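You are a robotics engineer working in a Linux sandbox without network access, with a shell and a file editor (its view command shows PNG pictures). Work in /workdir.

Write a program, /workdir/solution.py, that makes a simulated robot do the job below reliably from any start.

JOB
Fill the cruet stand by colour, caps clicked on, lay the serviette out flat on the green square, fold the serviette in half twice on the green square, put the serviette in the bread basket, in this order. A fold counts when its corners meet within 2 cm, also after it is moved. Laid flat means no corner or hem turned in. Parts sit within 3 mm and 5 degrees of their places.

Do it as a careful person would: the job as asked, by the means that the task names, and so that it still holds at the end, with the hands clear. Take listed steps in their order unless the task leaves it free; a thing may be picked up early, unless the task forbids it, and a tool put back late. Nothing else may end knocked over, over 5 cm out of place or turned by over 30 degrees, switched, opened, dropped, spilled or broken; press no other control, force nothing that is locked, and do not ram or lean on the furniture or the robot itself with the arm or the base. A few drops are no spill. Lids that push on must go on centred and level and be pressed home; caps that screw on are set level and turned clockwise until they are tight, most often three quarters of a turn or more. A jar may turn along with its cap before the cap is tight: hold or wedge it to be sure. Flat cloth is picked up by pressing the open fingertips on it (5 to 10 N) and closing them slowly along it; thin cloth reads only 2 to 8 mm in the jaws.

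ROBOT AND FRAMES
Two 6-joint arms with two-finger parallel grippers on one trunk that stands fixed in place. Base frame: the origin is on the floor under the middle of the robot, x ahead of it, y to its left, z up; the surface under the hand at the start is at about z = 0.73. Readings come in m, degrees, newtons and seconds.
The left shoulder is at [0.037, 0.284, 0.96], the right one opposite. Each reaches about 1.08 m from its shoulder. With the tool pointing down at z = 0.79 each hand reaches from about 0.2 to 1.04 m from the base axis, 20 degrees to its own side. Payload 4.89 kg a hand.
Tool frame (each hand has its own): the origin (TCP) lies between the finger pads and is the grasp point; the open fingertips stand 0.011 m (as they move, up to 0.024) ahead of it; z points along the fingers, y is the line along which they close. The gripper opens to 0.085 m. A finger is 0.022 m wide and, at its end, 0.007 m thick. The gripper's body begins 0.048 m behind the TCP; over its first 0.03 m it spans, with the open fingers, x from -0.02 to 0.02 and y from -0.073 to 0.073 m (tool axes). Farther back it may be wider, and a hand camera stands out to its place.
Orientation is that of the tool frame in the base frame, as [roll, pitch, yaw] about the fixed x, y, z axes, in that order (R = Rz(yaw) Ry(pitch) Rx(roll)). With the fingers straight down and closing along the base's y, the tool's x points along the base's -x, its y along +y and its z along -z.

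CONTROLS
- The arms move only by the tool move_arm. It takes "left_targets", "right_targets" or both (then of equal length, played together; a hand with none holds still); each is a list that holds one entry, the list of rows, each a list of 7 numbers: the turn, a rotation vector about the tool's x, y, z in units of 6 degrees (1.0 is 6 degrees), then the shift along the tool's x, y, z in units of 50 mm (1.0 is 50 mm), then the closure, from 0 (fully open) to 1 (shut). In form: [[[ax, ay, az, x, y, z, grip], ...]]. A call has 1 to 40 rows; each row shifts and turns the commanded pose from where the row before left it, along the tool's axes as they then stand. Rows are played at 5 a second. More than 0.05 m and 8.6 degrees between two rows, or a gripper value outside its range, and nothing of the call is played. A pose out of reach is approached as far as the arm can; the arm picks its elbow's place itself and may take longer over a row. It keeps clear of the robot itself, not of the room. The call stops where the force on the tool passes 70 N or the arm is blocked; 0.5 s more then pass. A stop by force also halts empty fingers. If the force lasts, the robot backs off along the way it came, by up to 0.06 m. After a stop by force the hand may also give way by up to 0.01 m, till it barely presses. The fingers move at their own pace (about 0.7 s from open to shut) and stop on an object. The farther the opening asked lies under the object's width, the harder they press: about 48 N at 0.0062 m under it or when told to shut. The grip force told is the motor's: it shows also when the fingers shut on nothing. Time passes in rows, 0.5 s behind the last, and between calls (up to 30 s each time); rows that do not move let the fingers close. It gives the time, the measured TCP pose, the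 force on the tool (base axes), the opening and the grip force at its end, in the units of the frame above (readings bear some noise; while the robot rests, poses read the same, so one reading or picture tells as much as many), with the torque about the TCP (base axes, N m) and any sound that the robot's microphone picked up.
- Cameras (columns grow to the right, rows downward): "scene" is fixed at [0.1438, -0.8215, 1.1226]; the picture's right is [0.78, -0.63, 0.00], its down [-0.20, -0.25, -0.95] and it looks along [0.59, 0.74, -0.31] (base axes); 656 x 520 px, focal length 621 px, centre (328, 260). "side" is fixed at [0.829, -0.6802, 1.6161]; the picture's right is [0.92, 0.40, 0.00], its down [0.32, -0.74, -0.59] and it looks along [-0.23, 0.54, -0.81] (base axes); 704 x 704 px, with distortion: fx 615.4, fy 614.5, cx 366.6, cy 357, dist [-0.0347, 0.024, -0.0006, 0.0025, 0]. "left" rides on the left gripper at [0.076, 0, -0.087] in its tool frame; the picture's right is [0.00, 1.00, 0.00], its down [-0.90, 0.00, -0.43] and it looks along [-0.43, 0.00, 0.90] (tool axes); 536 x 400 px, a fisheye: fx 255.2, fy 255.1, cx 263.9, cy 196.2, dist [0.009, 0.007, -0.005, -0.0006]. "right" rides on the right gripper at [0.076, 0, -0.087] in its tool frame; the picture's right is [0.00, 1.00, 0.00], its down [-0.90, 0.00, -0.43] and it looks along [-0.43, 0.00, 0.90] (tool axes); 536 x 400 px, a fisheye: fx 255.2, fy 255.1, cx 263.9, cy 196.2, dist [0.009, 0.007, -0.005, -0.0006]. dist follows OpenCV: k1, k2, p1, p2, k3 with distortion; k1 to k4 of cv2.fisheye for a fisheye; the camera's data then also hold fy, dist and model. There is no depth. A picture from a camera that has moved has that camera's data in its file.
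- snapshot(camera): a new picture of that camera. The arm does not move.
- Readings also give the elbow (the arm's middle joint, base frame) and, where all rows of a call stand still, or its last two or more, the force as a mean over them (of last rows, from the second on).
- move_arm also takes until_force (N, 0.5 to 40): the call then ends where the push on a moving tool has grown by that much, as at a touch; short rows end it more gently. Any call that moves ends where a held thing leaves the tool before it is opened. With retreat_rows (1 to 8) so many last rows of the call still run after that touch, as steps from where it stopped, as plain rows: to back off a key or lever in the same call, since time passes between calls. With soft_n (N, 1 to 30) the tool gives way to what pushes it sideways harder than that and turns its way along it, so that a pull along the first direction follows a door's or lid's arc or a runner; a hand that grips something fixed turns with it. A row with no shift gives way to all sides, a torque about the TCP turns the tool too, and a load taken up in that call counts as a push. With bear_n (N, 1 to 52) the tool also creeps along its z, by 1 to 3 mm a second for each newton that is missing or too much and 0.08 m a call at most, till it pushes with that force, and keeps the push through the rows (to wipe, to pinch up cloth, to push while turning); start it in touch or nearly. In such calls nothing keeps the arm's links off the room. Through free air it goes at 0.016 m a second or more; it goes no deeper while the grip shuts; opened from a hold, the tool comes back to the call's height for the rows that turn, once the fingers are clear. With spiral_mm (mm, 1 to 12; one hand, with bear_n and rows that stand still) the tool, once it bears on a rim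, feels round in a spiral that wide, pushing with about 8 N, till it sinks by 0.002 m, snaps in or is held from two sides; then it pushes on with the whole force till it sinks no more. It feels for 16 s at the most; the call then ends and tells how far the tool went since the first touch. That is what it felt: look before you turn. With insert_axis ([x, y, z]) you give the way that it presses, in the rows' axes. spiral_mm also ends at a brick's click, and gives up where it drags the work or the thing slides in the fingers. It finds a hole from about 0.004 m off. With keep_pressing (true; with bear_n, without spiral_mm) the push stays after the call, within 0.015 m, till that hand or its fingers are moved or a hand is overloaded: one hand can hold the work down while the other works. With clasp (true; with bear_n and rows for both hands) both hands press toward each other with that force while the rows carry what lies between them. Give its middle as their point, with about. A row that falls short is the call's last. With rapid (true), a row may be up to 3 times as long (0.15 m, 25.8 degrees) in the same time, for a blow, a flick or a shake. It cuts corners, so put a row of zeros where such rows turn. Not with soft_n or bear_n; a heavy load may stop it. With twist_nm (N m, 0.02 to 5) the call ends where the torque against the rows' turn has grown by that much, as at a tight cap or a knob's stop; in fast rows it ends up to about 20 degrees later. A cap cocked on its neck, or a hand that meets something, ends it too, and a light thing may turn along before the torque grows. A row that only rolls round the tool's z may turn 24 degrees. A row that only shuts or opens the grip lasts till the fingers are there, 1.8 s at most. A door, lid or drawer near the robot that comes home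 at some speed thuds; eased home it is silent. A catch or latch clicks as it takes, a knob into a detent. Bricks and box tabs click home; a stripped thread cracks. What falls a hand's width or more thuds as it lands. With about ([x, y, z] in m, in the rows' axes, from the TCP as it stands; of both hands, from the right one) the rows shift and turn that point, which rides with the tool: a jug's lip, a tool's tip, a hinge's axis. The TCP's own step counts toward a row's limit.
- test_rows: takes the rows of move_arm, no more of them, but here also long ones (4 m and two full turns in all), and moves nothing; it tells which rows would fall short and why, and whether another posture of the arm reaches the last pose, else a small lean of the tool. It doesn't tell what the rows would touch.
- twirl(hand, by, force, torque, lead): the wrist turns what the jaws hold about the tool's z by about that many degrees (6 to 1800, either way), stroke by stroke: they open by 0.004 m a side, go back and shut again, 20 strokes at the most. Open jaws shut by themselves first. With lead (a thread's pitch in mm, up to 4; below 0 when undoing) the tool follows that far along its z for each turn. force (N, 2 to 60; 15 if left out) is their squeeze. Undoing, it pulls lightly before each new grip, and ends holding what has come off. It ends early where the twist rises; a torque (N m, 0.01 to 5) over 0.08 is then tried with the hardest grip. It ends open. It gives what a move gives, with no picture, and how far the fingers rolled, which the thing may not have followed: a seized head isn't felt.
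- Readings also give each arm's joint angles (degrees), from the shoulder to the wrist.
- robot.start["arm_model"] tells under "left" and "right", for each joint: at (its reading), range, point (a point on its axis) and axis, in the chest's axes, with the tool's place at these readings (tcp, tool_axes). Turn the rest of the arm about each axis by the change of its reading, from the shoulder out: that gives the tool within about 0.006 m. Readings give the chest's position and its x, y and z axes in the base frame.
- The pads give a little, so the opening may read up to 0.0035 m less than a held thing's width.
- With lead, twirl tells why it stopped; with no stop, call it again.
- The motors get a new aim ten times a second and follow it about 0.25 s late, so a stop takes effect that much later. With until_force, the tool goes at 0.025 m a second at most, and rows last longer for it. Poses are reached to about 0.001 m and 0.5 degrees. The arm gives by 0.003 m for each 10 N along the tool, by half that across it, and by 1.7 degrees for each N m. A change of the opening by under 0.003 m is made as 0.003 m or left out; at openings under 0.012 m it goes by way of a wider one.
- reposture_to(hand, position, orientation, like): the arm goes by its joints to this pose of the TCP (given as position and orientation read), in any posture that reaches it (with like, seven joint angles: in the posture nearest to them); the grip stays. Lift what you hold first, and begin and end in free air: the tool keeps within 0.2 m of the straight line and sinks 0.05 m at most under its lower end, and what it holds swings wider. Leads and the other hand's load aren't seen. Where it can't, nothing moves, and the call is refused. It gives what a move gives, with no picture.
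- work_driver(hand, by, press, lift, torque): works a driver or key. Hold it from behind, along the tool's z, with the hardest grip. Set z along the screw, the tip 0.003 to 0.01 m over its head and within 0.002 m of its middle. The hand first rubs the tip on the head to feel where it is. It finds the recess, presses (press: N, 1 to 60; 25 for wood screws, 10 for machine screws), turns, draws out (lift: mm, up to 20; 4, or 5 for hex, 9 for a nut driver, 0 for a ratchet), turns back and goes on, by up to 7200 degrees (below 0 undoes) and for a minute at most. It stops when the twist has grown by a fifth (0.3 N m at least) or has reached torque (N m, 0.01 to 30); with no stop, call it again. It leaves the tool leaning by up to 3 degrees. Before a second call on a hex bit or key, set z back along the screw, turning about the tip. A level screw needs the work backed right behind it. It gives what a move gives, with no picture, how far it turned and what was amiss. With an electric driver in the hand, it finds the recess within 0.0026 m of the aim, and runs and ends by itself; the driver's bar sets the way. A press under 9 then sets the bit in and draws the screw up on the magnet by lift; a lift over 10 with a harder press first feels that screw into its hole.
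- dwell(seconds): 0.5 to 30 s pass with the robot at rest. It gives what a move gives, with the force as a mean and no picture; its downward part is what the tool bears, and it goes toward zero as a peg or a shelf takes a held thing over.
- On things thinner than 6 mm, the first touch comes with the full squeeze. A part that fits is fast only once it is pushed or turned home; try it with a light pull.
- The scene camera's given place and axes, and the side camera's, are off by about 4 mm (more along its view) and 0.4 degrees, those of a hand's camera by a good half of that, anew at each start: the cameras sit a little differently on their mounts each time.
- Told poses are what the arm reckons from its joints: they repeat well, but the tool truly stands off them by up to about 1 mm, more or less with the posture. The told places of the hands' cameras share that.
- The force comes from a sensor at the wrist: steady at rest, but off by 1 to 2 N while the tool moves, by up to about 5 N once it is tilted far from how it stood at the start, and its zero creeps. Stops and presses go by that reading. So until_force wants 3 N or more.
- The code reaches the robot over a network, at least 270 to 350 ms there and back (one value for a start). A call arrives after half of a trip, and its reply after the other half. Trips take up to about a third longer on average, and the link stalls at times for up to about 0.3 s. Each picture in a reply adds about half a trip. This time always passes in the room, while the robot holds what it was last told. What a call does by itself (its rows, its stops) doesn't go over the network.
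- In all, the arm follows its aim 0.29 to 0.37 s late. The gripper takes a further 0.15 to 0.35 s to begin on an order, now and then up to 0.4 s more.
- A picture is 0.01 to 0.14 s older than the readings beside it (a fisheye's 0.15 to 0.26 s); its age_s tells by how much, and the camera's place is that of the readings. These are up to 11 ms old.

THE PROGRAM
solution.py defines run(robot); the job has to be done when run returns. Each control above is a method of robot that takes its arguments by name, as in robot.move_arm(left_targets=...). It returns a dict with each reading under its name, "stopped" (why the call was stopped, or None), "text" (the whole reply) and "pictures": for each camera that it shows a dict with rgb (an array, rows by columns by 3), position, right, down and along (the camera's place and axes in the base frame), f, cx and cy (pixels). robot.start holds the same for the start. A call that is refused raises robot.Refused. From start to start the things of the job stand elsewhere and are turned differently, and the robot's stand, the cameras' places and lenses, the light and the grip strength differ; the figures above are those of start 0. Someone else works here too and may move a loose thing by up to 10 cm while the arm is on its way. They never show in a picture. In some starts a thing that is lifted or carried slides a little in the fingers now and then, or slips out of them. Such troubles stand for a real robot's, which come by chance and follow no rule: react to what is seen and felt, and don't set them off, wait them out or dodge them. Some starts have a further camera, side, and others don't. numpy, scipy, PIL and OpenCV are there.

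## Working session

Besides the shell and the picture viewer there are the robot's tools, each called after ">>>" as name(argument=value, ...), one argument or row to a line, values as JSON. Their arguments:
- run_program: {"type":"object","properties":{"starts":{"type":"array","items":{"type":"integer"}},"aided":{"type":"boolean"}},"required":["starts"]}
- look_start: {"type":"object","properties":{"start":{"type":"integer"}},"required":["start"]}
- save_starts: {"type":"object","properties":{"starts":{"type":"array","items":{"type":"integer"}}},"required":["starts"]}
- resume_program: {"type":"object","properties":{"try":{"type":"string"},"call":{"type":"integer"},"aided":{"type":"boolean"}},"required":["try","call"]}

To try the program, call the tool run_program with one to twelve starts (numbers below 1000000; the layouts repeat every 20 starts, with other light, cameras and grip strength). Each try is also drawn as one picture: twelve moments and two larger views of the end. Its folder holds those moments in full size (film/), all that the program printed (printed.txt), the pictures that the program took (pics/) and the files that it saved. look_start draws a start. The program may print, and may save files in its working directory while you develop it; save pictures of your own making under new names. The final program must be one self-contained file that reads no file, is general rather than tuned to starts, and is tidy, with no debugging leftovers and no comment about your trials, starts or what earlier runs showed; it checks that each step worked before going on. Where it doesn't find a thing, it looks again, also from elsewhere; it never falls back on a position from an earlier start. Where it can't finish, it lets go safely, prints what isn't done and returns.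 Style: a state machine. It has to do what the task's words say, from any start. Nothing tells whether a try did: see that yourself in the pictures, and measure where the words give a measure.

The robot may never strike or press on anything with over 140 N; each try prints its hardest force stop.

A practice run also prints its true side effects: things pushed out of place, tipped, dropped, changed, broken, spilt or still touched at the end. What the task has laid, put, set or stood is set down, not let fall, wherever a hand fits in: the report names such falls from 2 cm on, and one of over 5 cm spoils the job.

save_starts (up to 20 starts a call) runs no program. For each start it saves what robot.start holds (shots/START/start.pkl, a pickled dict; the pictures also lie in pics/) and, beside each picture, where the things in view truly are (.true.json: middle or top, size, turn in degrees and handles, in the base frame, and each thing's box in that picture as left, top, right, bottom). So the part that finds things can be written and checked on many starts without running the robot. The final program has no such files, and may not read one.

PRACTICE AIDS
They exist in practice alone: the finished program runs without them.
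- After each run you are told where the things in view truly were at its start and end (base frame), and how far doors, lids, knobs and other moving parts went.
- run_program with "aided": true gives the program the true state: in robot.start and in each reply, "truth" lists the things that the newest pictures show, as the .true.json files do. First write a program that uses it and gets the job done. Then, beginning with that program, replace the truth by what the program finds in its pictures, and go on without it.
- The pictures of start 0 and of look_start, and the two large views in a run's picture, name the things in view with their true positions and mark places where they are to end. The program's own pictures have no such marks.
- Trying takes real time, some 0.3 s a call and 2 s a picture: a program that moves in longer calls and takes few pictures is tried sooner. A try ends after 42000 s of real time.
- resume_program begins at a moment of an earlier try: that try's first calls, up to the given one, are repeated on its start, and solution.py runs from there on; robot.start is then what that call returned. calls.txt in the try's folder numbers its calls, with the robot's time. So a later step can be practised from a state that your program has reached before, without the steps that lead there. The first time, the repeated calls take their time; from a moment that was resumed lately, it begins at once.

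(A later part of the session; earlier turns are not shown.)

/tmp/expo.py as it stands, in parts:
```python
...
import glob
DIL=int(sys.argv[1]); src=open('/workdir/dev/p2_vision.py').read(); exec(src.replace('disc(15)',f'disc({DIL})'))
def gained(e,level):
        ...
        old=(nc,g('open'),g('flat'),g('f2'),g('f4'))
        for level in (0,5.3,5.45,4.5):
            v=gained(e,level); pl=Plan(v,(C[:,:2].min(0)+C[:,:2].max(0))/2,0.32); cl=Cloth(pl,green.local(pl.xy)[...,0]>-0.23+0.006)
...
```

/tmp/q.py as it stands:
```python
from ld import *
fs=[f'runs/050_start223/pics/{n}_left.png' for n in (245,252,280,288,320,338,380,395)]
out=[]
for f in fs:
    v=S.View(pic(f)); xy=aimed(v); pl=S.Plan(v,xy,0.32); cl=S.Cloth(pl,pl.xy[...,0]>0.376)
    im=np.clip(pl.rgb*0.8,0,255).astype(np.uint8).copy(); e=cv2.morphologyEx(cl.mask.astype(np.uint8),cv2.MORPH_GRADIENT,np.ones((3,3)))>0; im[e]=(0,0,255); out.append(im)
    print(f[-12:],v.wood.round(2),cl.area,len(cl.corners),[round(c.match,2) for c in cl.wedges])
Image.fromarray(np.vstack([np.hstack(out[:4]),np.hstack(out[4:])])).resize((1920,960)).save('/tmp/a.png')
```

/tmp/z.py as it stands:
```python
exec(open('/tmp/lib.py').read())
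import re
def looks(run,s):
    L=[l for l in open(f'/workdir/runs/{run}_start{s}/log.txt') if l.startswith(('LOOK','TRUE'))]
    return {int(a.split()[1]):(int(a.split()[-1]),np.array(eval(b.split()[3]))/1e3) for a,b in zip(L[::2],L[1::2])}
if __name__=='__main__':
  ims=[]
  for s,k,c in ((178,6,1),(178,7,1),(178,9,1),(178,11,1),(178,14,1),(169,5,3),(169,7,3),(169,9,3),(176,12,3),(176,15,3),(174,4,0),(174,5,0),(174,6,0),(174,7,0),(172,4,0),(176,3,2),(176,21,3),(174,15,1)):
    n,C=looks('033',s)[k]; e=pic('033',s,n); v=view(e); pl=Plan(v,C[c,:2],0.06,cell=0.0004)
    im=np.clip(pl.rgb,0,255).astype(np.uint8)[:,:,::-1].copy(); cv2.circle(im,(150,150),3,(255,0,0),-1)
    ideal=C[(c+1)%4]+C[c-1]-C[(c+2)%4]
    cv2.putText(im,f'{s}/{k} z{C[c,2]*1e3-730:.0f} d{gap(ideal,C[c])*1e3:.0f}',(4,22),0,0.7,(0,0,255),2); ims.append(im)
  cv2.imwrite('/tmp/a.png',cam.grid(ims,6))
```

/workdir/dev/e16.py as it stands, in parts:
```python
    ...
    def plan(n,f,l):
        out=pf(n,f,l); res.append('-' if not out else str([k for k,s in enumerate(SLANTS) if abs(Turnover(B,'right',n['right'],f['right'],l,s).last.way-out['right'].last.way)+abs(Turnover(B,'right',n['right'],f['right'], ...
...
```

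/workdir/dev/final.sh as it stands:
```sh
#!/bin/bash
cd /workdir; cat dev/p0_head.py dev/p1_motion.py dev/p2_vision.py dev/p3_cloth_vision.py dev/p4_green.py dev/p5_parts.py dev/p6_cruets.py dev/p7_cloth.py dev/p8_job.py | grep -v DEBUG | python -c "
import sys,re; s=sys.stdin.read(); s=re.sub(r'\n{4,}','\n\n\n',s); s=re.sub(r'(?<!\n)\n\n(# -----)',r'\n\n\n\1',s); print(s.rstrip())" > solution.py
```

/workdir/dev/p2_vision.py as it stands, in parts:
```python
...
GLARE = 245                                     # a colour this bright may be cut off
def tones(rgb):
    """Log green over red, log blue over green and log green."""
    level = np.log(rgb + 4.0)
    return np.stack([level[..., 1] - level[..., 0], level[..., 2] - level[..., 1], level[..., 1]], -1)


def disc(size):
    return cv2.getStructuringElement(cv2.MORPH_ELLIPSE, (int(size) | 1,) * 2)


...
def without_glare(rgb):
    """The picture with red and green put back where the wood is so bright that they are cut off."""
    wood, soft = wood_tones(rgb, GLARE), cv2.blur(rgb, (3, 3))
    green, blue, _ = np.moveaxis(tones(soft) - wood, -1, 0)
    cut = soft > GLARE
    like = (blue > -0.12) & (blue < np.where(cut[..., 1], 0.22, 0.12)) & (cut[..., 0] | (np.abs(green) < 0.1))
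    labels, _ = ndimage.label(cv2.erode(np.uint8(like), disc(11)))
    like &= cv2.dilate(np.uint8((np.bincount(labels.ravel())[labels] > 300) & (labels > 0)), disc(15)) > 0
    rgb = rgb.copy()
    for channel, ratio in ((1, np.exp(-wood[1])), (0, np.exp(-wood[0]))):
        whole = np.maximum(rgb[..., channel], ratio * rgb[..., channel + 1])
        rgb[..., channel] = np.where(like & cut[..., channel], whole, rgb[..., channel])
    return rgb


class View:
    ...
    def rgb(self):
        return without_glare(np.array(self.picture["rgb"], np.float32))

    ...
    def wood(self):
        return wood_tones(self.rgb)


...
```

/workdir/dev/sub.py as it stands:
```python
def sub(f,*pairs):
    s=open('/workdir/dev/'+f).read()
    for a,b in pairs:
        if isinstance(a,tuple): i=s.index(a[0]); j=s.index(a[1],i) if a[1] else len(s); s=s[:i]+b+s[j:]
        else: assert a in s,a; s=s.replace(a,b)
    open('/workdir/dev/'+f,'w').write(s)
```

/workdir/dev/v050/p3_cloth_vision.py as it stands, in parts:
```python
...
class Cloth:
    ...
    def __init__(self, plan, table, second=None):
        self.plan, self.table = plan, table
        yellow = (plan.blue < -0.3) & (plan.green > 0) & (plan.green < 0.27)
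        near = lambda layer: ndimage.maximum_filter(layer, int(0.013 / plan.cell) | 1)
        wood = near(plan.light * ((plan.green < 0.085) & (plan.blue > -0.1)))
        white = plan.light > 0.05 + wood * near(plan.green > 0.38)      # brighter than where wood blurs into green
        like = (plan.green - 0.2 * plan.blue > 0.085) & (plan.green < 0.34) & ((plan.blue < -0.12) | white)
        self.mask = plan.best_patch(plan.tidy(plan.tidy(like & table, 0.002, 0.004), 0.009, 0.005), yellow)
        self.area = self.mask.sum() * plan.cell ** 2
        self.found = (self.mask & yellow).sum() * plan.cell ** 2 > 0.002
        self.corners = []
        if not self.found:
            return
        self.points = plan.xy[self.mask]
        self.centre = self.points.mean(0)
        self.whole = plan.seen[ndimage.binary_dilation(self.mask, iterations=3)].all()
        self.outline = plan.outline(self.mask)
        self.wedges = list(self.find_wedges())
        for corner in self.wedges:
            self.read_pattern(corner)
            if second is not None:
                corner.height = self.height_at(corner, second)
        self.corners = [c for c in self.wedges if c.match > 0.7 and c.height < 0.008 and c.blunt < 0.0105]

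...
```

```bash
cd /workdir/dev; python - <<'E'
from sub import sub
sub('p2_vision.py',
(("""    green, blue, _ = np.moveaxis(tones(soft) - wood, -1, 0)""","""    rgb = rgb.copy()
"""),"""    blue, cut = tones(soft)[..., 1] - wood[1], soft > GLARE
    yellow = blue < np.where(cut[..., 1], -0.12, -0.24)
    white = cut[..., 0] & (blue > np.where(cut[..., 1], 0.22, 0.12))
    plain = cv2.morphologyEx(np.uint8(yellow | white), cv2.MORPH_CLOSE, disc(11)) == 0
"""),("np.where(like & cut[..., channel], whole","np.where(plain & cut[..., channel], whole"))
sub('p3_cloth_vision.py',("yellow = (plan.blue < -0.3) & (plan.green > 0) & (plan.green < 0.27)",
"yellow = (plan.blue < np.where(plan.rgb[..., 1] > GLARE, -0.14, -0.3)) & (plan.green > 0) & (plan.green < 0.33)"))
E
cd ..; sed -i "s/src.replace('disc(15)',f'disc({DIL})')/src.replace('disc(11)',f'disc({DIL})')/; s/for level in (0,5.3,5.45,4.5)/for level in (0,5.3,5.45)/" /tmp/expo.py; (python /tmp/expo.py 7 048 > /tmp/x15.txt 2>&1 &) ; time python /tmp/expo.py 11 048 > /tmp/x11.txt 2>&1; sleep 5; cat /tmp/x11.txt; tail -1 /tmp/x15.txt; python /tmp/q.py
```

```text
DIFF 048 202 5 lift_an 5.3 (4, 1, 1, 0, 0) (4, 1, 0, 0, 0) -0.005 [-0.001 -0.001] 0.007 0.01
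DIFF 048 202 5 lift_an 5.45 (4, 1, 1, 0, 0) (3, 0, 0, 0, 0) -0.014 [-0.002 -0.001] 0.007 0.008
DIFF 048 202 8 turn_ha 5.45 (4, 0, 0, 1, 0) (4, 0, 0, 0, 0) 0.042 [-0.002  0.016] 0.004 0.038
DIFF 048 202 9 to_edge 5.45 (4, 0, 0, 0, 0) (3, 0, 0, 0, 0) -0.007 [-0.001 -0.   ] 0.004 0.027
DIFF 048 202 11 corners 5.3 (1, 0, 0, 0, 0) (1, 0, 0, 0, 0) -0.049 [-0.001 -0.006] 0.008 0.007
DIFF 048 202 12 into_ba 5.45 (1, 0, 0, 0, 1) (1, 0, 0, 0, 0) 0.062 [0.001 0.017] 0.004 0.031
DIFF 048 204 14 spin 5.3 (4, 1, 0, 0, 0) (2, 0, 0, 0, 0) -0.003 [-0. -0.] 0.006 0.01
DIFF 048 204 14 spin 5.45 (4, 1, 0, 0, 0) (3, 0, 0, 0, 0) -0.001 [ 0.001 -0.001] 0.006 0.008
DIFF 048 204 15 square_ 5.3 (4, 1, 1, 0, 0) (4, 1, 0, 0, 0) -0.002 [ 0. -0.] 0.007 0.006
DIFF 048 204 15 square_ 5.45 (4, 1, 1, 0, 0) (3, 0, 0, 0, 0) -0.002 [ 0. -0.] 0.007 0.008
DIFF 048 204 16 to_edge 5.45 (4, 1, 0, 0, 0) (2, 0, 0, 0, 0) 0.0 [-0.001  0.001] 0.008 0.009
DIFF 048 204 22 into_ba 5.45 (2, 0, 0, 0, 1) (2, 0, 0, 0, 0) 0.033 [0.003 0.002] 0.006 0.043
DIFF 048 208 1 pick 0 (0, 0, 0, 0, 0) (1, 0, 0, 0, 0) -0.06 [0. 0.] 0.037 0.037
DIFF 048 208 5 lift_an 5.3 (4, 1, 1, 0, 0) (3, 0, 0, 0, 0) -0.015 [-0.002 -0.002] 0.006 0.007
DIFF 048 208 7 fold 5.3 (4, 0, 0, 1, 0) (2, 0, 0, 0, 0) -0.02 [-0.001 -0.002] 0.006 0.01
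DIFF 048 208 7 fold 5.45 (4, 0, 0, 1, 0) (4, 0, 0, 0, 0) -0.014 [-0.001 -0.001] 0.006 0.011
DIFF 048 208 11 corners 5.3 (1, 0, 0, 0, 0) (2, 0, 0, 0, 0) -0.046 [-0.005 -0.001] 0.006 0.009
DIFF 048 210 9 corners 0 (1, 0, 0, 0, 0) (2, 0, 0, 0, 0) -0.06 [0. 0.] 0.007 0.007
DIFF 048 210 10 into_ba 5.3 (1, 0, 0, 0, 1) (2, 0, 0, 0, 1) -0.041 [-0.003 -0.004] 0.007 0.006
DIFF 048 213 3 tease 0 (1, 0, 0, 0, 0) (1, 0, 0, 0, 0) -0.042 [0. 0.] 0.048 0.048
DIFF 048 213 5 lift_an 0 (4, 1, 0, 0, 0) (3, 0, 0, 0, 0) -0.025 [0. 0.] 0.023 0.023
DIFF 048 213 5 lift_an 5.45 (4, 1, 0, 0, 0) (2, 0, 0, 0, 0) 0.0 [0.001 0.   ] 0.023 0.015
DIFF 048 213 6 square_ 0 (4, 1, 1, 0, 0) (3, 0, 0, 0, 0) -0.012 [0. 0.] 0.009 0.009
DIFF 048 213 6 square_ 5.3 (4, 1, 1, 0, 0) (4, 1, 0, 0, 0) 0.007 [0.001 0.001] 0.009 0.006
DIFF 048 213 6 square_ 5.45 (4, 1, 1, 0, 0) (3, 0, 0, 0, 0) -0.011 [-0.    -0.002] 0.009 0.01
DIFF 048 213 8 fold 0 (4, 0, 0, 1, 0) (3, 0, 0, 0, 0) -0.026 [0. 0.] 0.009 0.009
DIFF 048 213 8 fold 5.3 (4, 0, 0, 1, 0) (4, 0, 0, 0, 0) 0.01 [0.001 0.001] 0.009 0.009
DIFF 048 213 9 turn_ha 5.45 (4, 0, 0, 1, 0) (4, 0, 0, 0, 0) 0.007 [0.001 0.001] 0.008 0.014
DIFF 048 213 11 fold 0 (1, 0, 0, 0, 1) (2, 0, 0, 0, 1) -0.064 [0. 0.] 0.006 0.006
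DIFF 048 213 11 fold 5.3 (1, 0, 0, 0, 1) (1, 0, 0, 0, 1) 0.048 [0.006 0.001] 0.006 0.005
DIFF 048 213 12 corners 0 (1, 0, 0, 0, 0) (2, 0, 0, 0, 0) -0.102 [0. 0.] 0.008 0.008
DIFF 048 213 12 corners 5.3 (1, 0, 0, 0, 0) (0, 0, 0, 0, 0) 0.092 [0.006 0.007] 0.008 0.009
DIFF 048 213 12 corners 5.45 (1, 0, 0, 0, 0) (1, 0, 0, 0, 0) 0.076 [0.007 0.003] 0.008 0.007
DIFF 048 213 13 into_ba 5.45 (1, 0, 0, 0, 1) (1, 0, 0, 0, 0) 0.014 [0.    0.001] 0.004 0.013
DIFF 048 215 5 lift_an 5.3 (4, 1, 0, 0, 0) (3, 0, 0, 0, 0) -0.016 [-0.003 -0.003] 0.009 0.011
DIFF 048 215 6 square_ 5.3 (4, 1, 1, 0, 0) (2, 0, 0, 0, 0) -0.016 [-0.002 -0.002] 0.005 0.008
DIFF 048 215 11 fold 5.3 (1, 0, 0, 0, 1) (0, 0, 0, 0, 1) -0.067 [-0.002 -0.007] 0.004 0.008
DIFF 048 215 12 corners 5.3 (1, 0, 0, 0, 0) (2, 0, 0, 0, 0) -0.073 [-0.004 -0.007] 0.007 0.01
DIFF 048 215 12 corners 5.45 (1, 0, 0, 0, 0) (1, 0, 0, 0, 0) -0.046 [-0.002 -0.004] 0.007 0.008
DIFF 048 216 16 lift_an 5.45 (3, 0, 0, 0, 0) (2, 0, 0, 0, 0) -0.055 [-0.01  -0.005] 0.028 0.027
DIFF 048 216 17 spin 0 (4, 1, 0, 0, 0) (3, 0, 0, 0, 0) -0.023 [0. 0.] 0.025 0.025
DIFF 048 216 17 spin 5.3 (4, 1, 0, 0, 0) (3, 0, 0, 0, 0) 0.009 [ 0.003 -0.   ] 0.025 0.027
DIFF 048 216 17 spin 5.45 (4, 1, 0, 0, 0) (1, 0, 0, 0, 0) -0.025 [-0.002 -0.006] 0.025 0.019
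DIFF 048 216 19 spin 5.3 (4, 1, 0, 0, 0) (2, 0, 0, 0, 0) -0.02 [-0.002 -0.005] 0.028 0.026
DIFF 048 216 19 spin 5.45 (4, 1, 0, 0, 0) (2, 0, 0, 0, 0) -0.052 [-0.007 -0.01 ] 0.028 0.024
DIFF 048 216 20 square_ 5.3 (4, 1, 0, 0, 0) (2, 0, 0, 0, 0) -0.011 [-0.003 -0.   ] 0.023 0.021
DIFF 048 216 20 square_ 5.45 (4, 1, 0, 0, 0) (2, 0, 0, 0, 0) -0.045 [-0.006 -0.006] 0.023 0.022
DIFF 048 216 21 square_ 5.45 (3, 0, 0, 0, 0) (1, 0, 0, 0, 0) -0.06 [-0.008 -0.009] 0.023 0.022
DIFF 048 216 22 strip 5.3 (3, 0, 0, 0, 0) (3, 0, 0, 0, 0) 0.049 [0.002 0.017] 0.009 0.085
DIFF 048 216 22 strip 5.45 (3, 0, 0, 0, 0) (1, 0, 0, 0, 0) -0.007 [-0.004  0.003] 0.009 0.102
DIFF 048 216 23 strip 5.45 (3, 0, 0, 0, 0) (2, 0, 0, 0, 0) -0.064 [-0.009 -0.01 ] 0.015 0.015
DIFF 048 216 24 strip 0 (4, 1, 1, 0, 0) (3, 0, 0, 0, 0) -0.019 [0. 0.] 0.009 0.009
DIFF 048 216 24 strip 5.3 (4, 1, 1, 0, 0) (3, 0, 0, 0, 0) -0.005 [-0.    -0.002] 0.009 0.009
DIFF 048 216 24 strip 5.45 (4, 1, 1, 0, 0) (2, 0, 0, 0, 0) -0.046 [-0.007 -0.007] 0.009 0.015
DIFF 048 216 25 square_ 0 (4, 1, 1, 0, 0) (4, 1, 0, 0, 0) -0.021 [0. 0.] 0.009 0.009
DIFF 048 216 25 square_ 5.3 (4, 1, 1, 0, 0) (3, 0, 0, 0, 0) -0.005 [0. 0.] 0.009 0.019
DIFF 048 216 25 square_ 5.45 (4, 1, 1, 0, 0) (2, 0, 0, 0, 0) -0.039 [-0.006 -0.005] 0.009 0.013
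DIFF 048 216 26 to_edge 0 (4, 1, 0, 0, 0) (3, 0, 0, 0, 0) -0.005 [0. 0.] 0.014 0.014
DIFF 048 216 26 to_edge 5.3 (4, 1, 0, 0, 0) (2, 0, 0, 0, 0) -0.017 [-0.001 -0.004] 0.014 0.01
DIFF 048 216 26 to_edge 5.45 (4, 1, 0, 0, 0) (2, 0, 0, 0, 0) -0.033 [-0.002 -0.007] 0.014 0.032
DIFF 048 216 27 fold 0 (2, 0, 0, 1, 0) (2, 0, 0, 1, 0) -0.045 [0. 0.] 0.009 0.009
DIFF 048 216 27 fold 5.45 (2, 0, 0, 1, 0) (1, 0, 0, 0, 0) -0.015 [ 0.    -0.004] 0.009 0.017
DIFF 048 216 28 turn_ha 0 (2, 0, 0, 1, 0) (3, 0, 0, 1, 0) -0.061 [0. 0.] 0.009 0.009
DIFF 048 216 28 turn_ha 5.3 (2, 0, 0, 1, 0) (3, 0, 0, 0, 0) 0.107 [0.002 0.039] 0.009 0.051
DIFF 048 216 28 turn_ha 5.45 (2, 0, 0, 1, 0) (1, 0, 0, 0, 0) -0.017 [-0.001 -0.002] 0.009 0.011
DIFF 048 216 29 to_edge 5.45 (3, 0, 0, 0, 0) (2, 0, 0, 0, 0) -0.053 [-0.009 -0.   ] 0.009 0.008
DIFF 048 217 6 set_dow 5.45 (1, 0, 0, 0, 0) (1, 0, 0, 0, 0) -0.041 [-0.007 -0.007] 0.075 0.07
DIFF 048 217 9 lift_an 5.3 (4, 1, 0, 0, 0) (3, 0, 0, 0, 0) -0.011 [-0.002 -0.001] 0.019 0.014
DIFF 048 217 9 lift_an 5.45 (4, 1, 0, 0, 0) (3, 0, 0, 0, 0) -0.017 [-0.003 -0.002] 0.019 0.009
DIFF 048 217 10 square_ 0 (3, 0, 0, 0, 0) (4, 1, 1, 0, 0) -0.002 [0. 0.] 0.006 0.006
DIFF 048 217 10 square_ 5.3 (3, 0, 0, 0, 0) (4, 1, 0, 0, 0) -0.008 [-0.001 -0.001] 0.006 0.009
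DIFF 048 217 11 spin 5.3 (4, 1, 1, 0, 0) (3, 0, 0, 0, 0) -0.006 [-0.    -0.001] 0.006 0.007
DIFF 048 217 11 spin 5.45 (4, 1, 1, 0, 0) (3, 0, 0, 0, 0) 0.014 [-0.003  0.007] 0.006 0.072
DIFF 048 217 12 square_ 5.3 (4, 1, 1, 0, 0) (3, 0, 0, 0, 0) -0.009 [-0.001 -0.001] 0.004 0.007
DIFF 048 217 12 square_ 5.45 (4, 1, 1, 0, 0) (2, 0, 0, 0, 0) -0.022 [-0.002 -0.003] 0.004 0.013
DIFF 048 217 15 turn_ha 5.3 (4, 0, 0, 1, 0) (4, 0, 0, 0, 0) 0.024 [-0.001  0.011] 0.005 0.04
DIFF 048 217 16 to_edge 5.45 (2, 0, 0, 0, 0) (2, 0, 0, 0, 0) 0.011 [ 0.001 -0.001] 0.004 0.056
DIFF 048 217 19 into_ba 5.45 (1, 0, 0, 0, 1) (1, 0, 0, 0, 0) 0.026 [0.001 0.001] 0.007 0.026
DIFF 048 218 6 strip 5.3 (4, 1, 0, 0, 0) (3, 0, 0, 0, 0) 0.021 [0.001 0.001] 0.012 0.02
DIFF 048 218 6 strip 5.45 (4, 1, 0, 0, 0) (3, 0, 0, 0, 0) 0.018 [0.001 0.001] 0.012 0.02
DIFF 048 218 8 square_ 0 (4, 1, 1, 0, 0) (4, 1, 0, 0, 0) -0.007 [0. 0.] 0.008 0.008
DIFF 048 218 8 square_ 5.3 (4, 1, 1, 0, 0) (4, 1, 0, 0, 0) 0.001 [0. 0.] 0.008 0.008
DIFF 048 218 8 square_ 5.45 (4, 1, 1, 0, 0) (3, 0, 0, 0, 0) 0.001 [ 0.001 -0.   ] 0.008 0.007
DIFF 048 218 15 fold 0 (2, 0, 0, 0, 1) (3, 0, 0, 0, 1) -0.052 [0. 0.] 0.005 0.005
DIFF 048 218 15 fold 5.3 (2, 0, 0, 0, 1) (1, 0, 0, 0, 1) 0.04 [0.006 0.   ] 0.005 0.007
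DIFF 048 218 17 into_ba 5.45 (3, 0, 0, 0, 1) (2, 0, 0, 0, 0) 0.043 [0.001 0.012] 0.003 0.034
DIFF 048 219 2 tease 5.3 (3, 0, 0, 0, 0) (1, 0, 0, 0, 0) -0.045 [-0.009 -0.001] 0.061 0.057
DIFF 048 219 2 tease 5.45 (3, 0, 0, 0, 0) (1, 0, 0, 0, 0) -0.042 [-0.004 -0.005] 0.061 0.058
DIFF 048 219 3 tease 5.3 (2, 0, 0, 0, 0) (2, 0, 0, 0, 0) -0.041 [-0.006 -0.006] 0.049 0.053
DIFF 048 219 5 strip 5.3 (4, 1, 1, 0, 0) (3, 0, 0, 0, 0) -0.008 [-0.001 -0.001] 0.005 0.009
DIFF 048 219 5 strip 5.45 (4, 1, 1, 0, 0) (3, 0, 0, 0, 0) -0.008 [-0.001 -0.002] 0.005 0.007
DIFF 048 219 6 square_ 5.3 (4, 1, 1, 0, 0) (4, 1, 0, 0, 0) -0.006 [-0.001 -0.   ] 0.005 0.008
DIFF 048 219 6 square_ 5.45 (4, 1, 1, 0, 0) (3, 0, 0, 0, 0) -0.002 [-0.002  0.   ] 0.005 0.011
DIFF 048 219 7 square_ 5.45 (4, 1, 1, 0, 0) (4, 1, 0, 0, 0) -0.012 [-0.002 -0.001] 0.004 0.009
DIFF 048 219 12 fold 5.3 (2, 0, 0, 0, 1) (4, 0, 0, 0, 1) -0.041 [-0.005 -0.001] 0.003 0.007
DIFF 048 219 13 corners 5.3 (1, 0, 0, 0, 0) (2, 0, 0, 0, 0) -0.052 [-0.005 -0.001] 0.007 0.007
[((0, 'bad'), np.int64(17)), ((0, 'corners'), 343), ((0, 'n'), 130), ((0, 'oldc'), 345), ((5.3, 'bad'), np.int64(38)), ((5.3, 'corners'), 314), ((5.3, 'n'), 130), ((5.3, 'oldc'), 345), ((5.45, 'bad'), np.int64(41)), ((5.45, 'corners'), 292), ((5.45, 'n'), 130), ((5.45, 'oldc'), 345)]
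DIFF 048 218 16 corners 5.45 (1, 0, 0, 0, 0) (2, 0, 0, 0, 0) 245_left.png [-0.2  -0.37  5.4 ] 0.030504 2 [np.float64(0.86), np.float64(0.86), np.float64(0.39)]
252_left.png [-0.22 -0.38  5.45] 0.029779999999999997 1 [np.float64(0.81), np.float64(0.61), np.float64(0.15)]
280_left.png [-0.22 -0.38  5.49] 0.029602 2 [np.float64(0.77), np.float64(0.6), np.float64(0.8)]
288_left.png [-0.23 -0.39  5.4 ] 0.029578999999999998 0 [np.float64(0.65), np.float64(0.45), np.float64(0.61)]
320_left.png [-0.24 -0.4   5.42] 0.033684 2 [np.float64(0.83), np.float64(0.82)]
338_left.png [-0.24 -0.39  5.4 ] 0.035715 2 [np.float64(0.89), np.float64(0.65), np.float64(0.88), np.float64(0.14)]
380_left.png [-0.24 -0.39  5.45] 0.057761 2 [np.float64(0.9), np.float64(0.87)]
395_left.png [-0.24 -0.39  5.44] 0.083796 4 [np.float64(0.85), np.float64(0.86), np.float64(0.87), np.float64(0.91)]
real	3m3.073s
user	1m50.938s
sys	0m7.522s
```

```bash
cd /workdir/dev; python - <<'E'
from sub import sub
sub('p2_vision.py',
(("""    blue, cut = tones(soft)""","""    rgb = rgb.copy()
"""),"""    green, blue, _ = np.moveaxis(tones(soft) - wood, -1, 0)
    cut = soft > GLARE
    like = np.where(cut[..., 1], np.abs(blue - 0.05) < 0.17, np.abs(blue + 0.06) < 0.18) & (cut[..., 0] | (np.abs(green) < 0.1))
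    labels, _ = ndimage.label(cv2.erode(np.uint8(like), disc(11)))
    plain = cv2.dilate(np.uint8((np.bincount(labels.ravel())[labels] > 40) & (labels > 0)), disc(11)) > 0
"""))
E
cd ..; (python /tmp/expo.py 7 048 > /tmp/x15.txt 2>&1 &) ; time python /tmp/expo.py 11 048 > /tmp/x11.txt 2>&1; sleep 15; cat /tmp/x11.txt; echo; cat /tmp/x15.txt | tail -45
```

```text
DIFF 048 202 8 turn_ha 5.45 (4, 0, 0, 1, 0) (4, 0, 0, 0, 0) 0.047 [-0.001  0.015] 0.004 0.039
DIFF 048 202 9 to_edge 5.45 (4, 0, 0, 0, 0) (3, 0, 0, 0, 0) -0.001 [-0.001 -0.   ] 0.004 0.026
DIFF 048 202 12 into_ba 5.3 (1, 0, 0, 0, 1) (1, 0, 0, 0, 0) 0.02 [0.001 0.002] 0.004 0.019
DIFF 048 202 12 into_ba 5.45 (1, 0, 0, 0, 1) (1, 0, 0, 0, 0) 0.127 [0.001 0.023] 0.004 0.032
DIFF 048 204 22 into_ba 5.3 (2, 0, 0, 0, 1) (1, 0, 0, 0, 0) 0.067 [0.001 0.015] 0.004 0.026
DIFF 048 204 22 into_ba 5.45 (2, 0, 0, 0, 1) (1, 0, 0, 0, 0) 0.077 [0.013 0.018] 0.004 0.038
DIFF 048 213 5 lift_an 5.45 (4, 1, 0, 0, 0) (2, 0, 0, 0, 0) -0.014 [-0.003 -0.   ] 0.011 0.015
DIFF 048 213 9 turn_ha 5.45 (4, 0, 0, 1, 0) (4, 0, 0, 0, 0) 0.003 [-0.001  0.002] 0.004 0.016
DIFF 048 213 13 into_ba 5.3 (1, 0, 0, 0, 1) (3, 0, 0, 0, 0) 0.058 [0.001 0.006] 0.004 0.019
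DIFF 048 213 13 into_ba 5.45 (1, 0, 0, 0, 1) (1, 0, 0, 0, 0) 0.088 [0.001 0.012] 0.004 0.029
DIFF 048 215 1 pick 5.45 (1, 0, 0, 0, 0) (1, 0, 0, 0, 0) -0.044 [-0.001  0.006] 0.044 0.063
DIFF 048 216 17 spin 5.3 (4, 1, 0, 0, 0) (3, 0, 0, 0, 0) -0.005 [-0.001 -0.   ] 0.028 0.026
DIFF 048 216 17 spin 5.45 (4, 1, 0, 0, 0) (2, 0, 0, 0, 0) -0.012 [-0.004 -0.   ] 0.028 0.022
DIFF 048 216 19 spin 5.3 (4, 1, 0, 0, 0) (3, 0, 0, 0, 0) -0.006 [-0.001 -0.001] 0.028 0.028
DIFF 048 216 19 spin 5.45 (4, 1, 0, 0, 0) (2, 0, 0, 0, 0) -0.01 [-0.003  0.   ] 0.028 0.058
DIFF 048 216 20 square_ 5.45 (4, 1, 0, 0, 0) (3, 0, 0, 0, 0) 0.001 [0. 0.] 0.025 0.025
DIFF 048 216 22 strip 0 (3, 0, 0, 0, 0) (4, 1, 1, 0, 0) -0.009 [0. 0.] 0.005 0.005
DIFF 048 216 22 strip 5.3 (3, 0, 0, 0, 0) (3, 0, 0, 0, 0) 0.041 [-0.     0.015] 0.005 0.086
DIFF 048 216 22 strip 5.45 (3, 0, 0, 0, 0) (2, 0, 0, 0, 0) 0.021 [-0.002  0.006] 0.005 0.096
DIFF 048 216 23 strip 0 (3, 0, 0, 0, 0) (4, 1, 1, 0, 0) -0.01 [0. 0.] 0.004 0.004
DIFF 048 216 23 strip 5.3 (3, 0, 0, 0, 0) (3, 0, 0, 0, 0) 0.036 [-0.001  0.022] 0.004 0.081
DIFF 048 216 23 strip 5.45 (3, 0, 0, 0, 0) (2, 0, 0, 0, 0) 0.013 [-0.002  0.008] 0.004 0.097
DIFF 048 216 24 strip 5.45 (4, 1, 1, 0, 0) (3, 0, 0, 0, 0) -0.026 [-0.002 -0.004] 0.005 0.015
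DIFF 048 216 25 square_ 5.45 (4, 1, 1, 0, 0) (3, 0, 0, 0, 0) 0.001 [ 0. -0.] 0.005 0.005
DIFF 048 216 26 to_edge 5.45 (4, 1, 0, 0, 0) (3, 0, 0, 0, 0) 0.005 [-0.     0.001] 0.004 0.022
DIFF 048 216 28 turn_ha 5.3 (2, 0, 0, 1, 0) (2, 0, 0, 0, 0) 0.107 [0.    0.031] 0.005 0.051
DIFF 048 216 29 to_edge 5.45 (3, 0, 0, 0, 0) (1, 0, 0, 0, 0) 0.062 [ 0.005 -0.001] 0.004 0.077
DIFF 048 217 9 lift_an 5.3 (4, 1, 0, 0, 0) (3, 0, 0, 0, 0) -0.001 [-0. -0.] 0.011 0.011
DIFF 048 217 9 lift_an 5.45 (4, 1, 0, 0, 0) (3, 0, 0, 0, 0) -0.004 [-0.001 -0.001] 0.011 0.011
DIFF 048 217 10 square_ 0 (3, 0, 0, 0, 0) (4, 1, 1, 0, 0) -0.002 [0. 0.] 0.006 0.006
DIFF 048 217 10 square_ 5.3 (3, 0, 0, 0, 0) (4, 1, 1, 0, 0) -0.001 [-0. -0.] 0.006 0.006
DIFF 048 217 10 square_ 5.45 (3, 0, 0, 0, 0) (4, 1, 1, 0, 0) -0.005 [-0.001 -0.001] 0.006 0.005
DIFF 048 217 11 spin 5.45 (4, 1, 1, 0, 0) (3, 0, 0, 0, 0) 0.039 [-0.003  0.034] 0.006 0.053
DIFF 048 217 15 turn_ha 5.3 (4, 0, 0, 1, 0) (4, 0, 0, 0, 0) 0.083 [-0.     0.018] 0.005 0.045
DIFF 048 217 16 to_edge 5.45 (2, 0, 0, 0, 0) (2, 0, 0, 0, 0) 0.021 [ 0.001 -0.   ] 0.004 0.055
DIFF 048 217 19 into_ba 5.3 (1, 0, 0, 0, 1) (1, 0, 0, 0, 0) 0.097 [0.005 0.015] 0.007 0.035
DIFF 048 217 19 into_ba 5.45 (1, 0, 0, 0, 1) (1, 0, 0, 0, 0) 0.078 [0.003 0.012] 0.007 0.026
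DIFF 048 218 6 strip 5.3 (4, 1, 0, 0, 0) (3, 0, 0, 0, 0) 0.013 [-0.001  0.001] 0.011 0.02
DIFF 048 218 6 strip 5.45 (4, 1, 0, 0, 0) (3, 0, 0, 0, 0) 0.01 [-0.001  0.   ] 0.011 0.02
DIFF 048 218 8 square_ 5.45 (4, 1, 1, 0, 0) (4, 1, 0, 0, 0) -0.002 [-0.    -0.001] 0.007 0.008
DIFF 048 218 17 into_ba 5.3 (3, 0, 0, 0, 1) (2, 0, 0, 0, 0) 0.02 [-0.     0.002] 0.003 0.014
DIFF 048 218 17 into_ba 5.45 (3, 0, 0, 0, 1) (2, 0, 0, 0, 0) 0.074 [0.002 0.013] 0.003 0.033
[((0, 'bad'), np.int64(3)), ((0, 'corners'), 347), ((0, 'n'), 130), ((0, 'oldc'), 345), ((5.3, 'bad'), np.int64(14)), ((5.3, 'corners'), 333), ((5.3, 'n'), 130), ((5.3, 'oldc'), 345), ((5.45, 'bad'), np.int64(25)), ((5.45, 'corners'), 322), ((5.45, 'n'), 130), ((5.45, 'oldc'), 345)]

DIFF 048 202 9 to_edge 5.45 (4, 0, 0, 0, 0) (3, 0, 0, 0, 0) -0.003 [-0.001 -0.   ] 0.004 0.023
DIFF 048 202 12 into_ba 5.45 (1, 0, 0, 0, 1) (1, 0, 0, 0, 0) 0.061 [0.001 0.013] 0.004 0.034
DIFF 048 204 22 into_ba 5.3 (2, 0, 0, 0, 1) (1, 0, 0, 0, 0) 0.062 [0.    0.015] 0.004 0.027
DIFF 048 204 22 into_ba 5.45 (2, 0, 0, 0, 1) (1, 0, 0, 0, 0) 0.072 [0.009 0.019] 0.004 0.033
DIFF 048 208 1 pick 5.3 (0, 0, 0, 0, 0) (0, 0, 0, 0, 0) -0.043 [-0.004 -0.004] 0.037 0.041
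DIFF 048 208 1 pick 5.45 (0, 0, 0, 0, 0) (1, 0, 0, 0, 0) -0.041 [-0.008 -0.   ] 0.037 0.045
DIFF 048 213 5 lift_an 5.3 (4, 1, 0, 0, 0) (4, 1, 0, 0, 0) -0.004 [-0.001  0.   ] 0.011 0.014
DIFF 048 213 5 lift_an 5.45 (4, 1, 0, 0, 0) (2, 0, 0, 0, 0) -0.015 [-0.003 -0.   ] 0.011 0.016
DIFF 048 213 13 into_ba 5.45 (1, 0, 0, 0, 1) (1, 0, 0, 0, 0) 0.008 [-0.     0.001] 0.004 0.013
DIFF 048 215 1 pick 5.45 (1, 0, 0, 0, 0) (1, 0, 0, 0, 0) -0.057 [-0.002  0.005] 0.044 0.062
DIFF 048 216 16 lift_an 5.45 (3, 0, 0, 0, 0) (2, 0, 0, 0, 0) -0.042 [-0.009 -0.003] 0.028 0.026
DIFF 048 216 17 spin 5.3 (4, 1, 0, 0, 0) (3, 0, 0, 0, 0) -0.008 [-0.001 -0.   ] 0.028 0.03
DIFF 048 216 17 spin 5.45 (4, 1, 0, 0, 0) (2, 0, 0, 0, 0) -0.033 [-0.005 -0.004] 0.028 0.024
DIFF 048 216 19 spin 5.3 (4, 1, 0, 0, 0) (3, 0, 0, 0, 0) -0.007 [-0.001 -0.001] 0.028 0.027
DIFF 048 216 19 spin 5.45 (4, 1, 0, 0, 0) (2, 0, 0, 0, 0) -0.023 [-0.003 -0.003] 0.028 0.026
DIFF 048 216 20 square_ 5.45 (4, 1, 0, 0, 0) (3, 0, 0, 0, 0) 0.001 [ 0. -0.] 0.025 0.025
DIFF 048 216 22 strip 0 (3, 0, 0, 0, 0) (4, 1, 1, 0, 0) -0.009 [0. 0.] 0.005 0.005
DIFF 048 216 22 strip 5.3 (3, 0, 0, 0, 0) (2, 0, 0, 0, 0) 0.035 [-0.001  0.008] 0.005 0.082
DIFF 048 216 22 strip 5.45 (3, 0, 0, 0, 0) (2, 0, 0, 0, 0) 0.006 [-0.003  0.003] 0.005 0.097
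DIFF 048 216 23 strip 0 (3, 0, 0, 0, 0) (4, 1, 1, 0, 0) -0.01 [0. 0.] 0.004 0.004
DIFF 048 216 23 strip 5.3 (3, 0, 0, 0, 0) (2, 0, 0, 0, 0) 0.034 [-0.001  0.021] 0.004 0.081
DIFF 048 216 23 strip 5.45 (3, 0, 0, 0, 0) (2, 0, 0, 0, 0) 0.007 [-0.003  0.004] 0.004 0.095
DIFF 048 216 24 strip 5.3 (4, 1, 1, 0, 0) (3, 0, 0, 0, 0) -0.007 [-0.001 -0.001] 0.005 0.007
DIFF 048 216 24 strip 5.45 (4, 1, 1, 0, 0) (3, 0, 0, 0, 0) -0.03 [-0.003 -0.004] 0.005 0.015
DIFF 048 216 25 square_ 5.45 (4, 1, 1, 0, 0) (3, 0, 0, 0, 0) 0.0 [ 0. -0.] 0.005 0.005
DIFF 048 216 26 to_edge 5.45 (4, 1, 0, 0, 0) (4, 1, 0, 0, 0) 0.003 [-0.     0.001] 0.004 0.023
DIFF 048 216 27 fold 5.45 (2, 0, 0, 1, 0) (2, 0, 0, 0, 0) -0.013 [-0.001  0.   ] 0.005 0.02
DIFF 048 216 28 turn_ha 5.3 (2, 0, 0, 1, 0) (2, 0, 0, 0, 0) 0.069 [-0.     0.023] 0.005 0.031
DIFF 048 217 9 lift_an 5.3 (4, 1, 0, 0, 0) (3, 0, 0, 0, 0) -0.001 [-0. -0.] 0.011 0.011
DIFF 048 217 9 lift_an 5.45 (4, 1, 0, 0, 0) (3, 0, 0, 0, 0) -0.004 [-0.001 -0.001] 0.011 0.011
DIFF 048 217 10 square_ 0 (3, 0, 0, 0, 0) (4, 1, 1, 0, 0) -0.002 [0. 0.] 0.006 0.006
DIFF 048 217 10 square_ 5.3 (3, 0, 0, 0, 0) (4, 1, 1, 0, 0) -0.001 [-0. -0.] 0.006 0.006
DIFF 048 217 10 square_ 5.45 (3, 0, 0, 0, 0) (4, 1, 1, 0, 0) -0.005 [-0.001 -0.001] 0.006 0.005
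DIFF 048 217 11 spin 5.45 (4, 1, 1, 0, 0) (2, 0, 0, 0, 0) -0.013 [-0.001 -0.001] 0.006 0.011
DIFF 048 217 15 turn_ha 5.3 (4, 0, 0, 1, 0) (4, 0, 0, 0, 0) 0.008 [-0.     0.003] 0.005 0.024
DIFF 048 217 16 to_edge 5.45 (2, 0, 0, 0, 0) (2, 0, 0, 0, 0) 0.012 [ 0.001 -0.   ] 0.004 0.05
DIFF 048 217 19 into_ba 5.3 (1, 0, 0, 0, 1) (1, 0, 0, 0, 0) 0.091 [0.003 0.014] 0.007 0.025
DIFF 048 217 19 into_ba 5.45 (1, 0, 0, 0, 1) (1, 0, 0, 0, 0) 0.023 [0.001 0.001] 0.007 0.026
DIFF 048 218 4 strip 5.45 (3, 0, 0, 0, 0) (4, 1, 0, 0, 0) -0.009 [-0.001 -0.001] 0.021 0.019
DIFF 048 218 6 strip 5.3 (4, 1, 0, 0, 0) (3, 0, 0, 0, 0) 0.009 [-0.001  0.   ] 0.011 0.02
DIFF 048 218 8 square_ 5.45 (4, 1, 1, 0, 0) (4, 1, 0, 0, 0) -0.002 [-0.    -0.001] 0.007 0.008
DIFF 048 218 17 into_ba 5.3 (3, 0, 0, 0, 1) (2, 0, 0, 0, 0) 0.015 [-0.     0.002] 0.003 0.014
DIFF 048 218 17 into_ba 5.45 (3, 0, 0, 0, 1) (2, 0, 0, 0, 0) 0.017 [0.001 0.001] 0.003 0.037
DIFF 048 219 5 strip 5.3 (4, 1, 1, 0, 0) (4, 1, 0, 0, 0) -0.002 [-0. -0.] 0.005 0.01
[((0, 'bad'), np.int64(3)), ((0, 'corners'), 347), ((0, 'n'), 130), ((0, 'oldc'), 345), ((5.3, 'bad'), np.int64(16)), ((5.3, 'corners'), 327), ((5.3, 'n'), 130), ((5.3, 'oldc'), 345), ((5.45, 'bad'), np.int64(25)), ((5.45, 'corners'), 325), ((5.45, 'n'), 130), ((5.45, 'oldc'), 345)]
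real	3m31.898s
user	1m53.006s
sys	0m7.642s
```

```bash
cd /workdir; ls dev | head -100; wc -l dev/p?_*.py; cat dev/final.sh; cat dev/mk.sh; cat dev/sub.py
```

```text
base.py
cam.py
cd.py
chk.sh
data.py
e1.py
e10.py
e11.py
e12.py
e13.py
e14.py
e15.py
e16.py
e17.py
e18.py
e19.py
e2.py
e20.py
e21.py
e22.py
e23.py
e24.py
e25.py
e26.py
e27.py
e28.py
e29.py
e3.py
e30.py
e31.py
e4.py
e5.py
e6.py
e7.py
e8.py
e9.py
fake.py
fake2.py
final.sh
lab.py
lab2.py
lab3.py
lab4.py
lab5.py
lab6.py
lab7.py
looks.py
mk.sh
mk5.sh
mkmounts.py
mounts.py
mounts033.py
old2_p3.py
old2_p7.py
old3_p3.py
old4_p3.py
old_p1.py
old_p7.py
p0_head.py
p1_motion.py
p2_vision.py
p3_cloth_vision.py
p4_green.py
p5_parts.py
p5a_parts.py
p6_cruets.py
p7_033.py
p7_045.py
p7_cloth.py
p7_old.py
p8_job.py
replay.py
res.py
res0.py
sh.py
show.py
signed.py
sol033.py
spy.py
sub.py
sumry.py
t_corner.py
t_fold.py
tidy050.py
v050
v9.py
variants.py
    68 dev/p0_head.py
   197 dev/p1_motion.py
   166 dev/p2_vision.py
   217 dev/p3_cloth_vision.py
    84 dev/p4_green.py
   176 dev/p5_parts.py
   345 dev/p6_cruets.py
   668 dev/p7_033.py
   740 dev/p7_045.py
   756 dev/p7_cloth.py
   463 dev/p7_old.py
   172 dev/p8_job.py
  4052 total
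#!/bin/bash
cd /workdir; cat dev/p0_head.py dev/p1_motion.py dev/p2_vision.py dev/p3_cloth_vision.py dev/p4_green.py dev/p5_parts.py dev/p6_cruets.py dev/p7_cloth.py dev/p8_job.py | grep -v DEBUG | python -c "
import sys,re; s=sys.stdin.read(); s=re.sub(r'\n{4,}','\n\n\n',s); s=re.sub(r'(?<!\n)\n\n(# -----)',r'\n\n\n\1',s); print(s.rstrip())" > solution.py
#!/bin/bash
cd /workdir; cat dev/p0_head.py dev/p1_motion.py dev/p2_vision.py dev/p3_cloth_vision.py dev/p4_green.py dev/p5_parts.py dev/p6_cruets.py dev/p7_cloth.py dev/p8_job.py dev/spy.py "$@" > solution.py
def sub(f,*pairs):
    s=open('/workdir/dev/'+f).read()
    for a,b in pairs:
        if isinstance(a,tuple): i=s.index(a[0]); j=s.index(a[1],i) if a[1] else len(s); s=s[:i]+b+s[j:]
        else: assert a in s,a; s=s.replace(a,b)
    open('/workdir/dev/'+f,'w').write(s)
```

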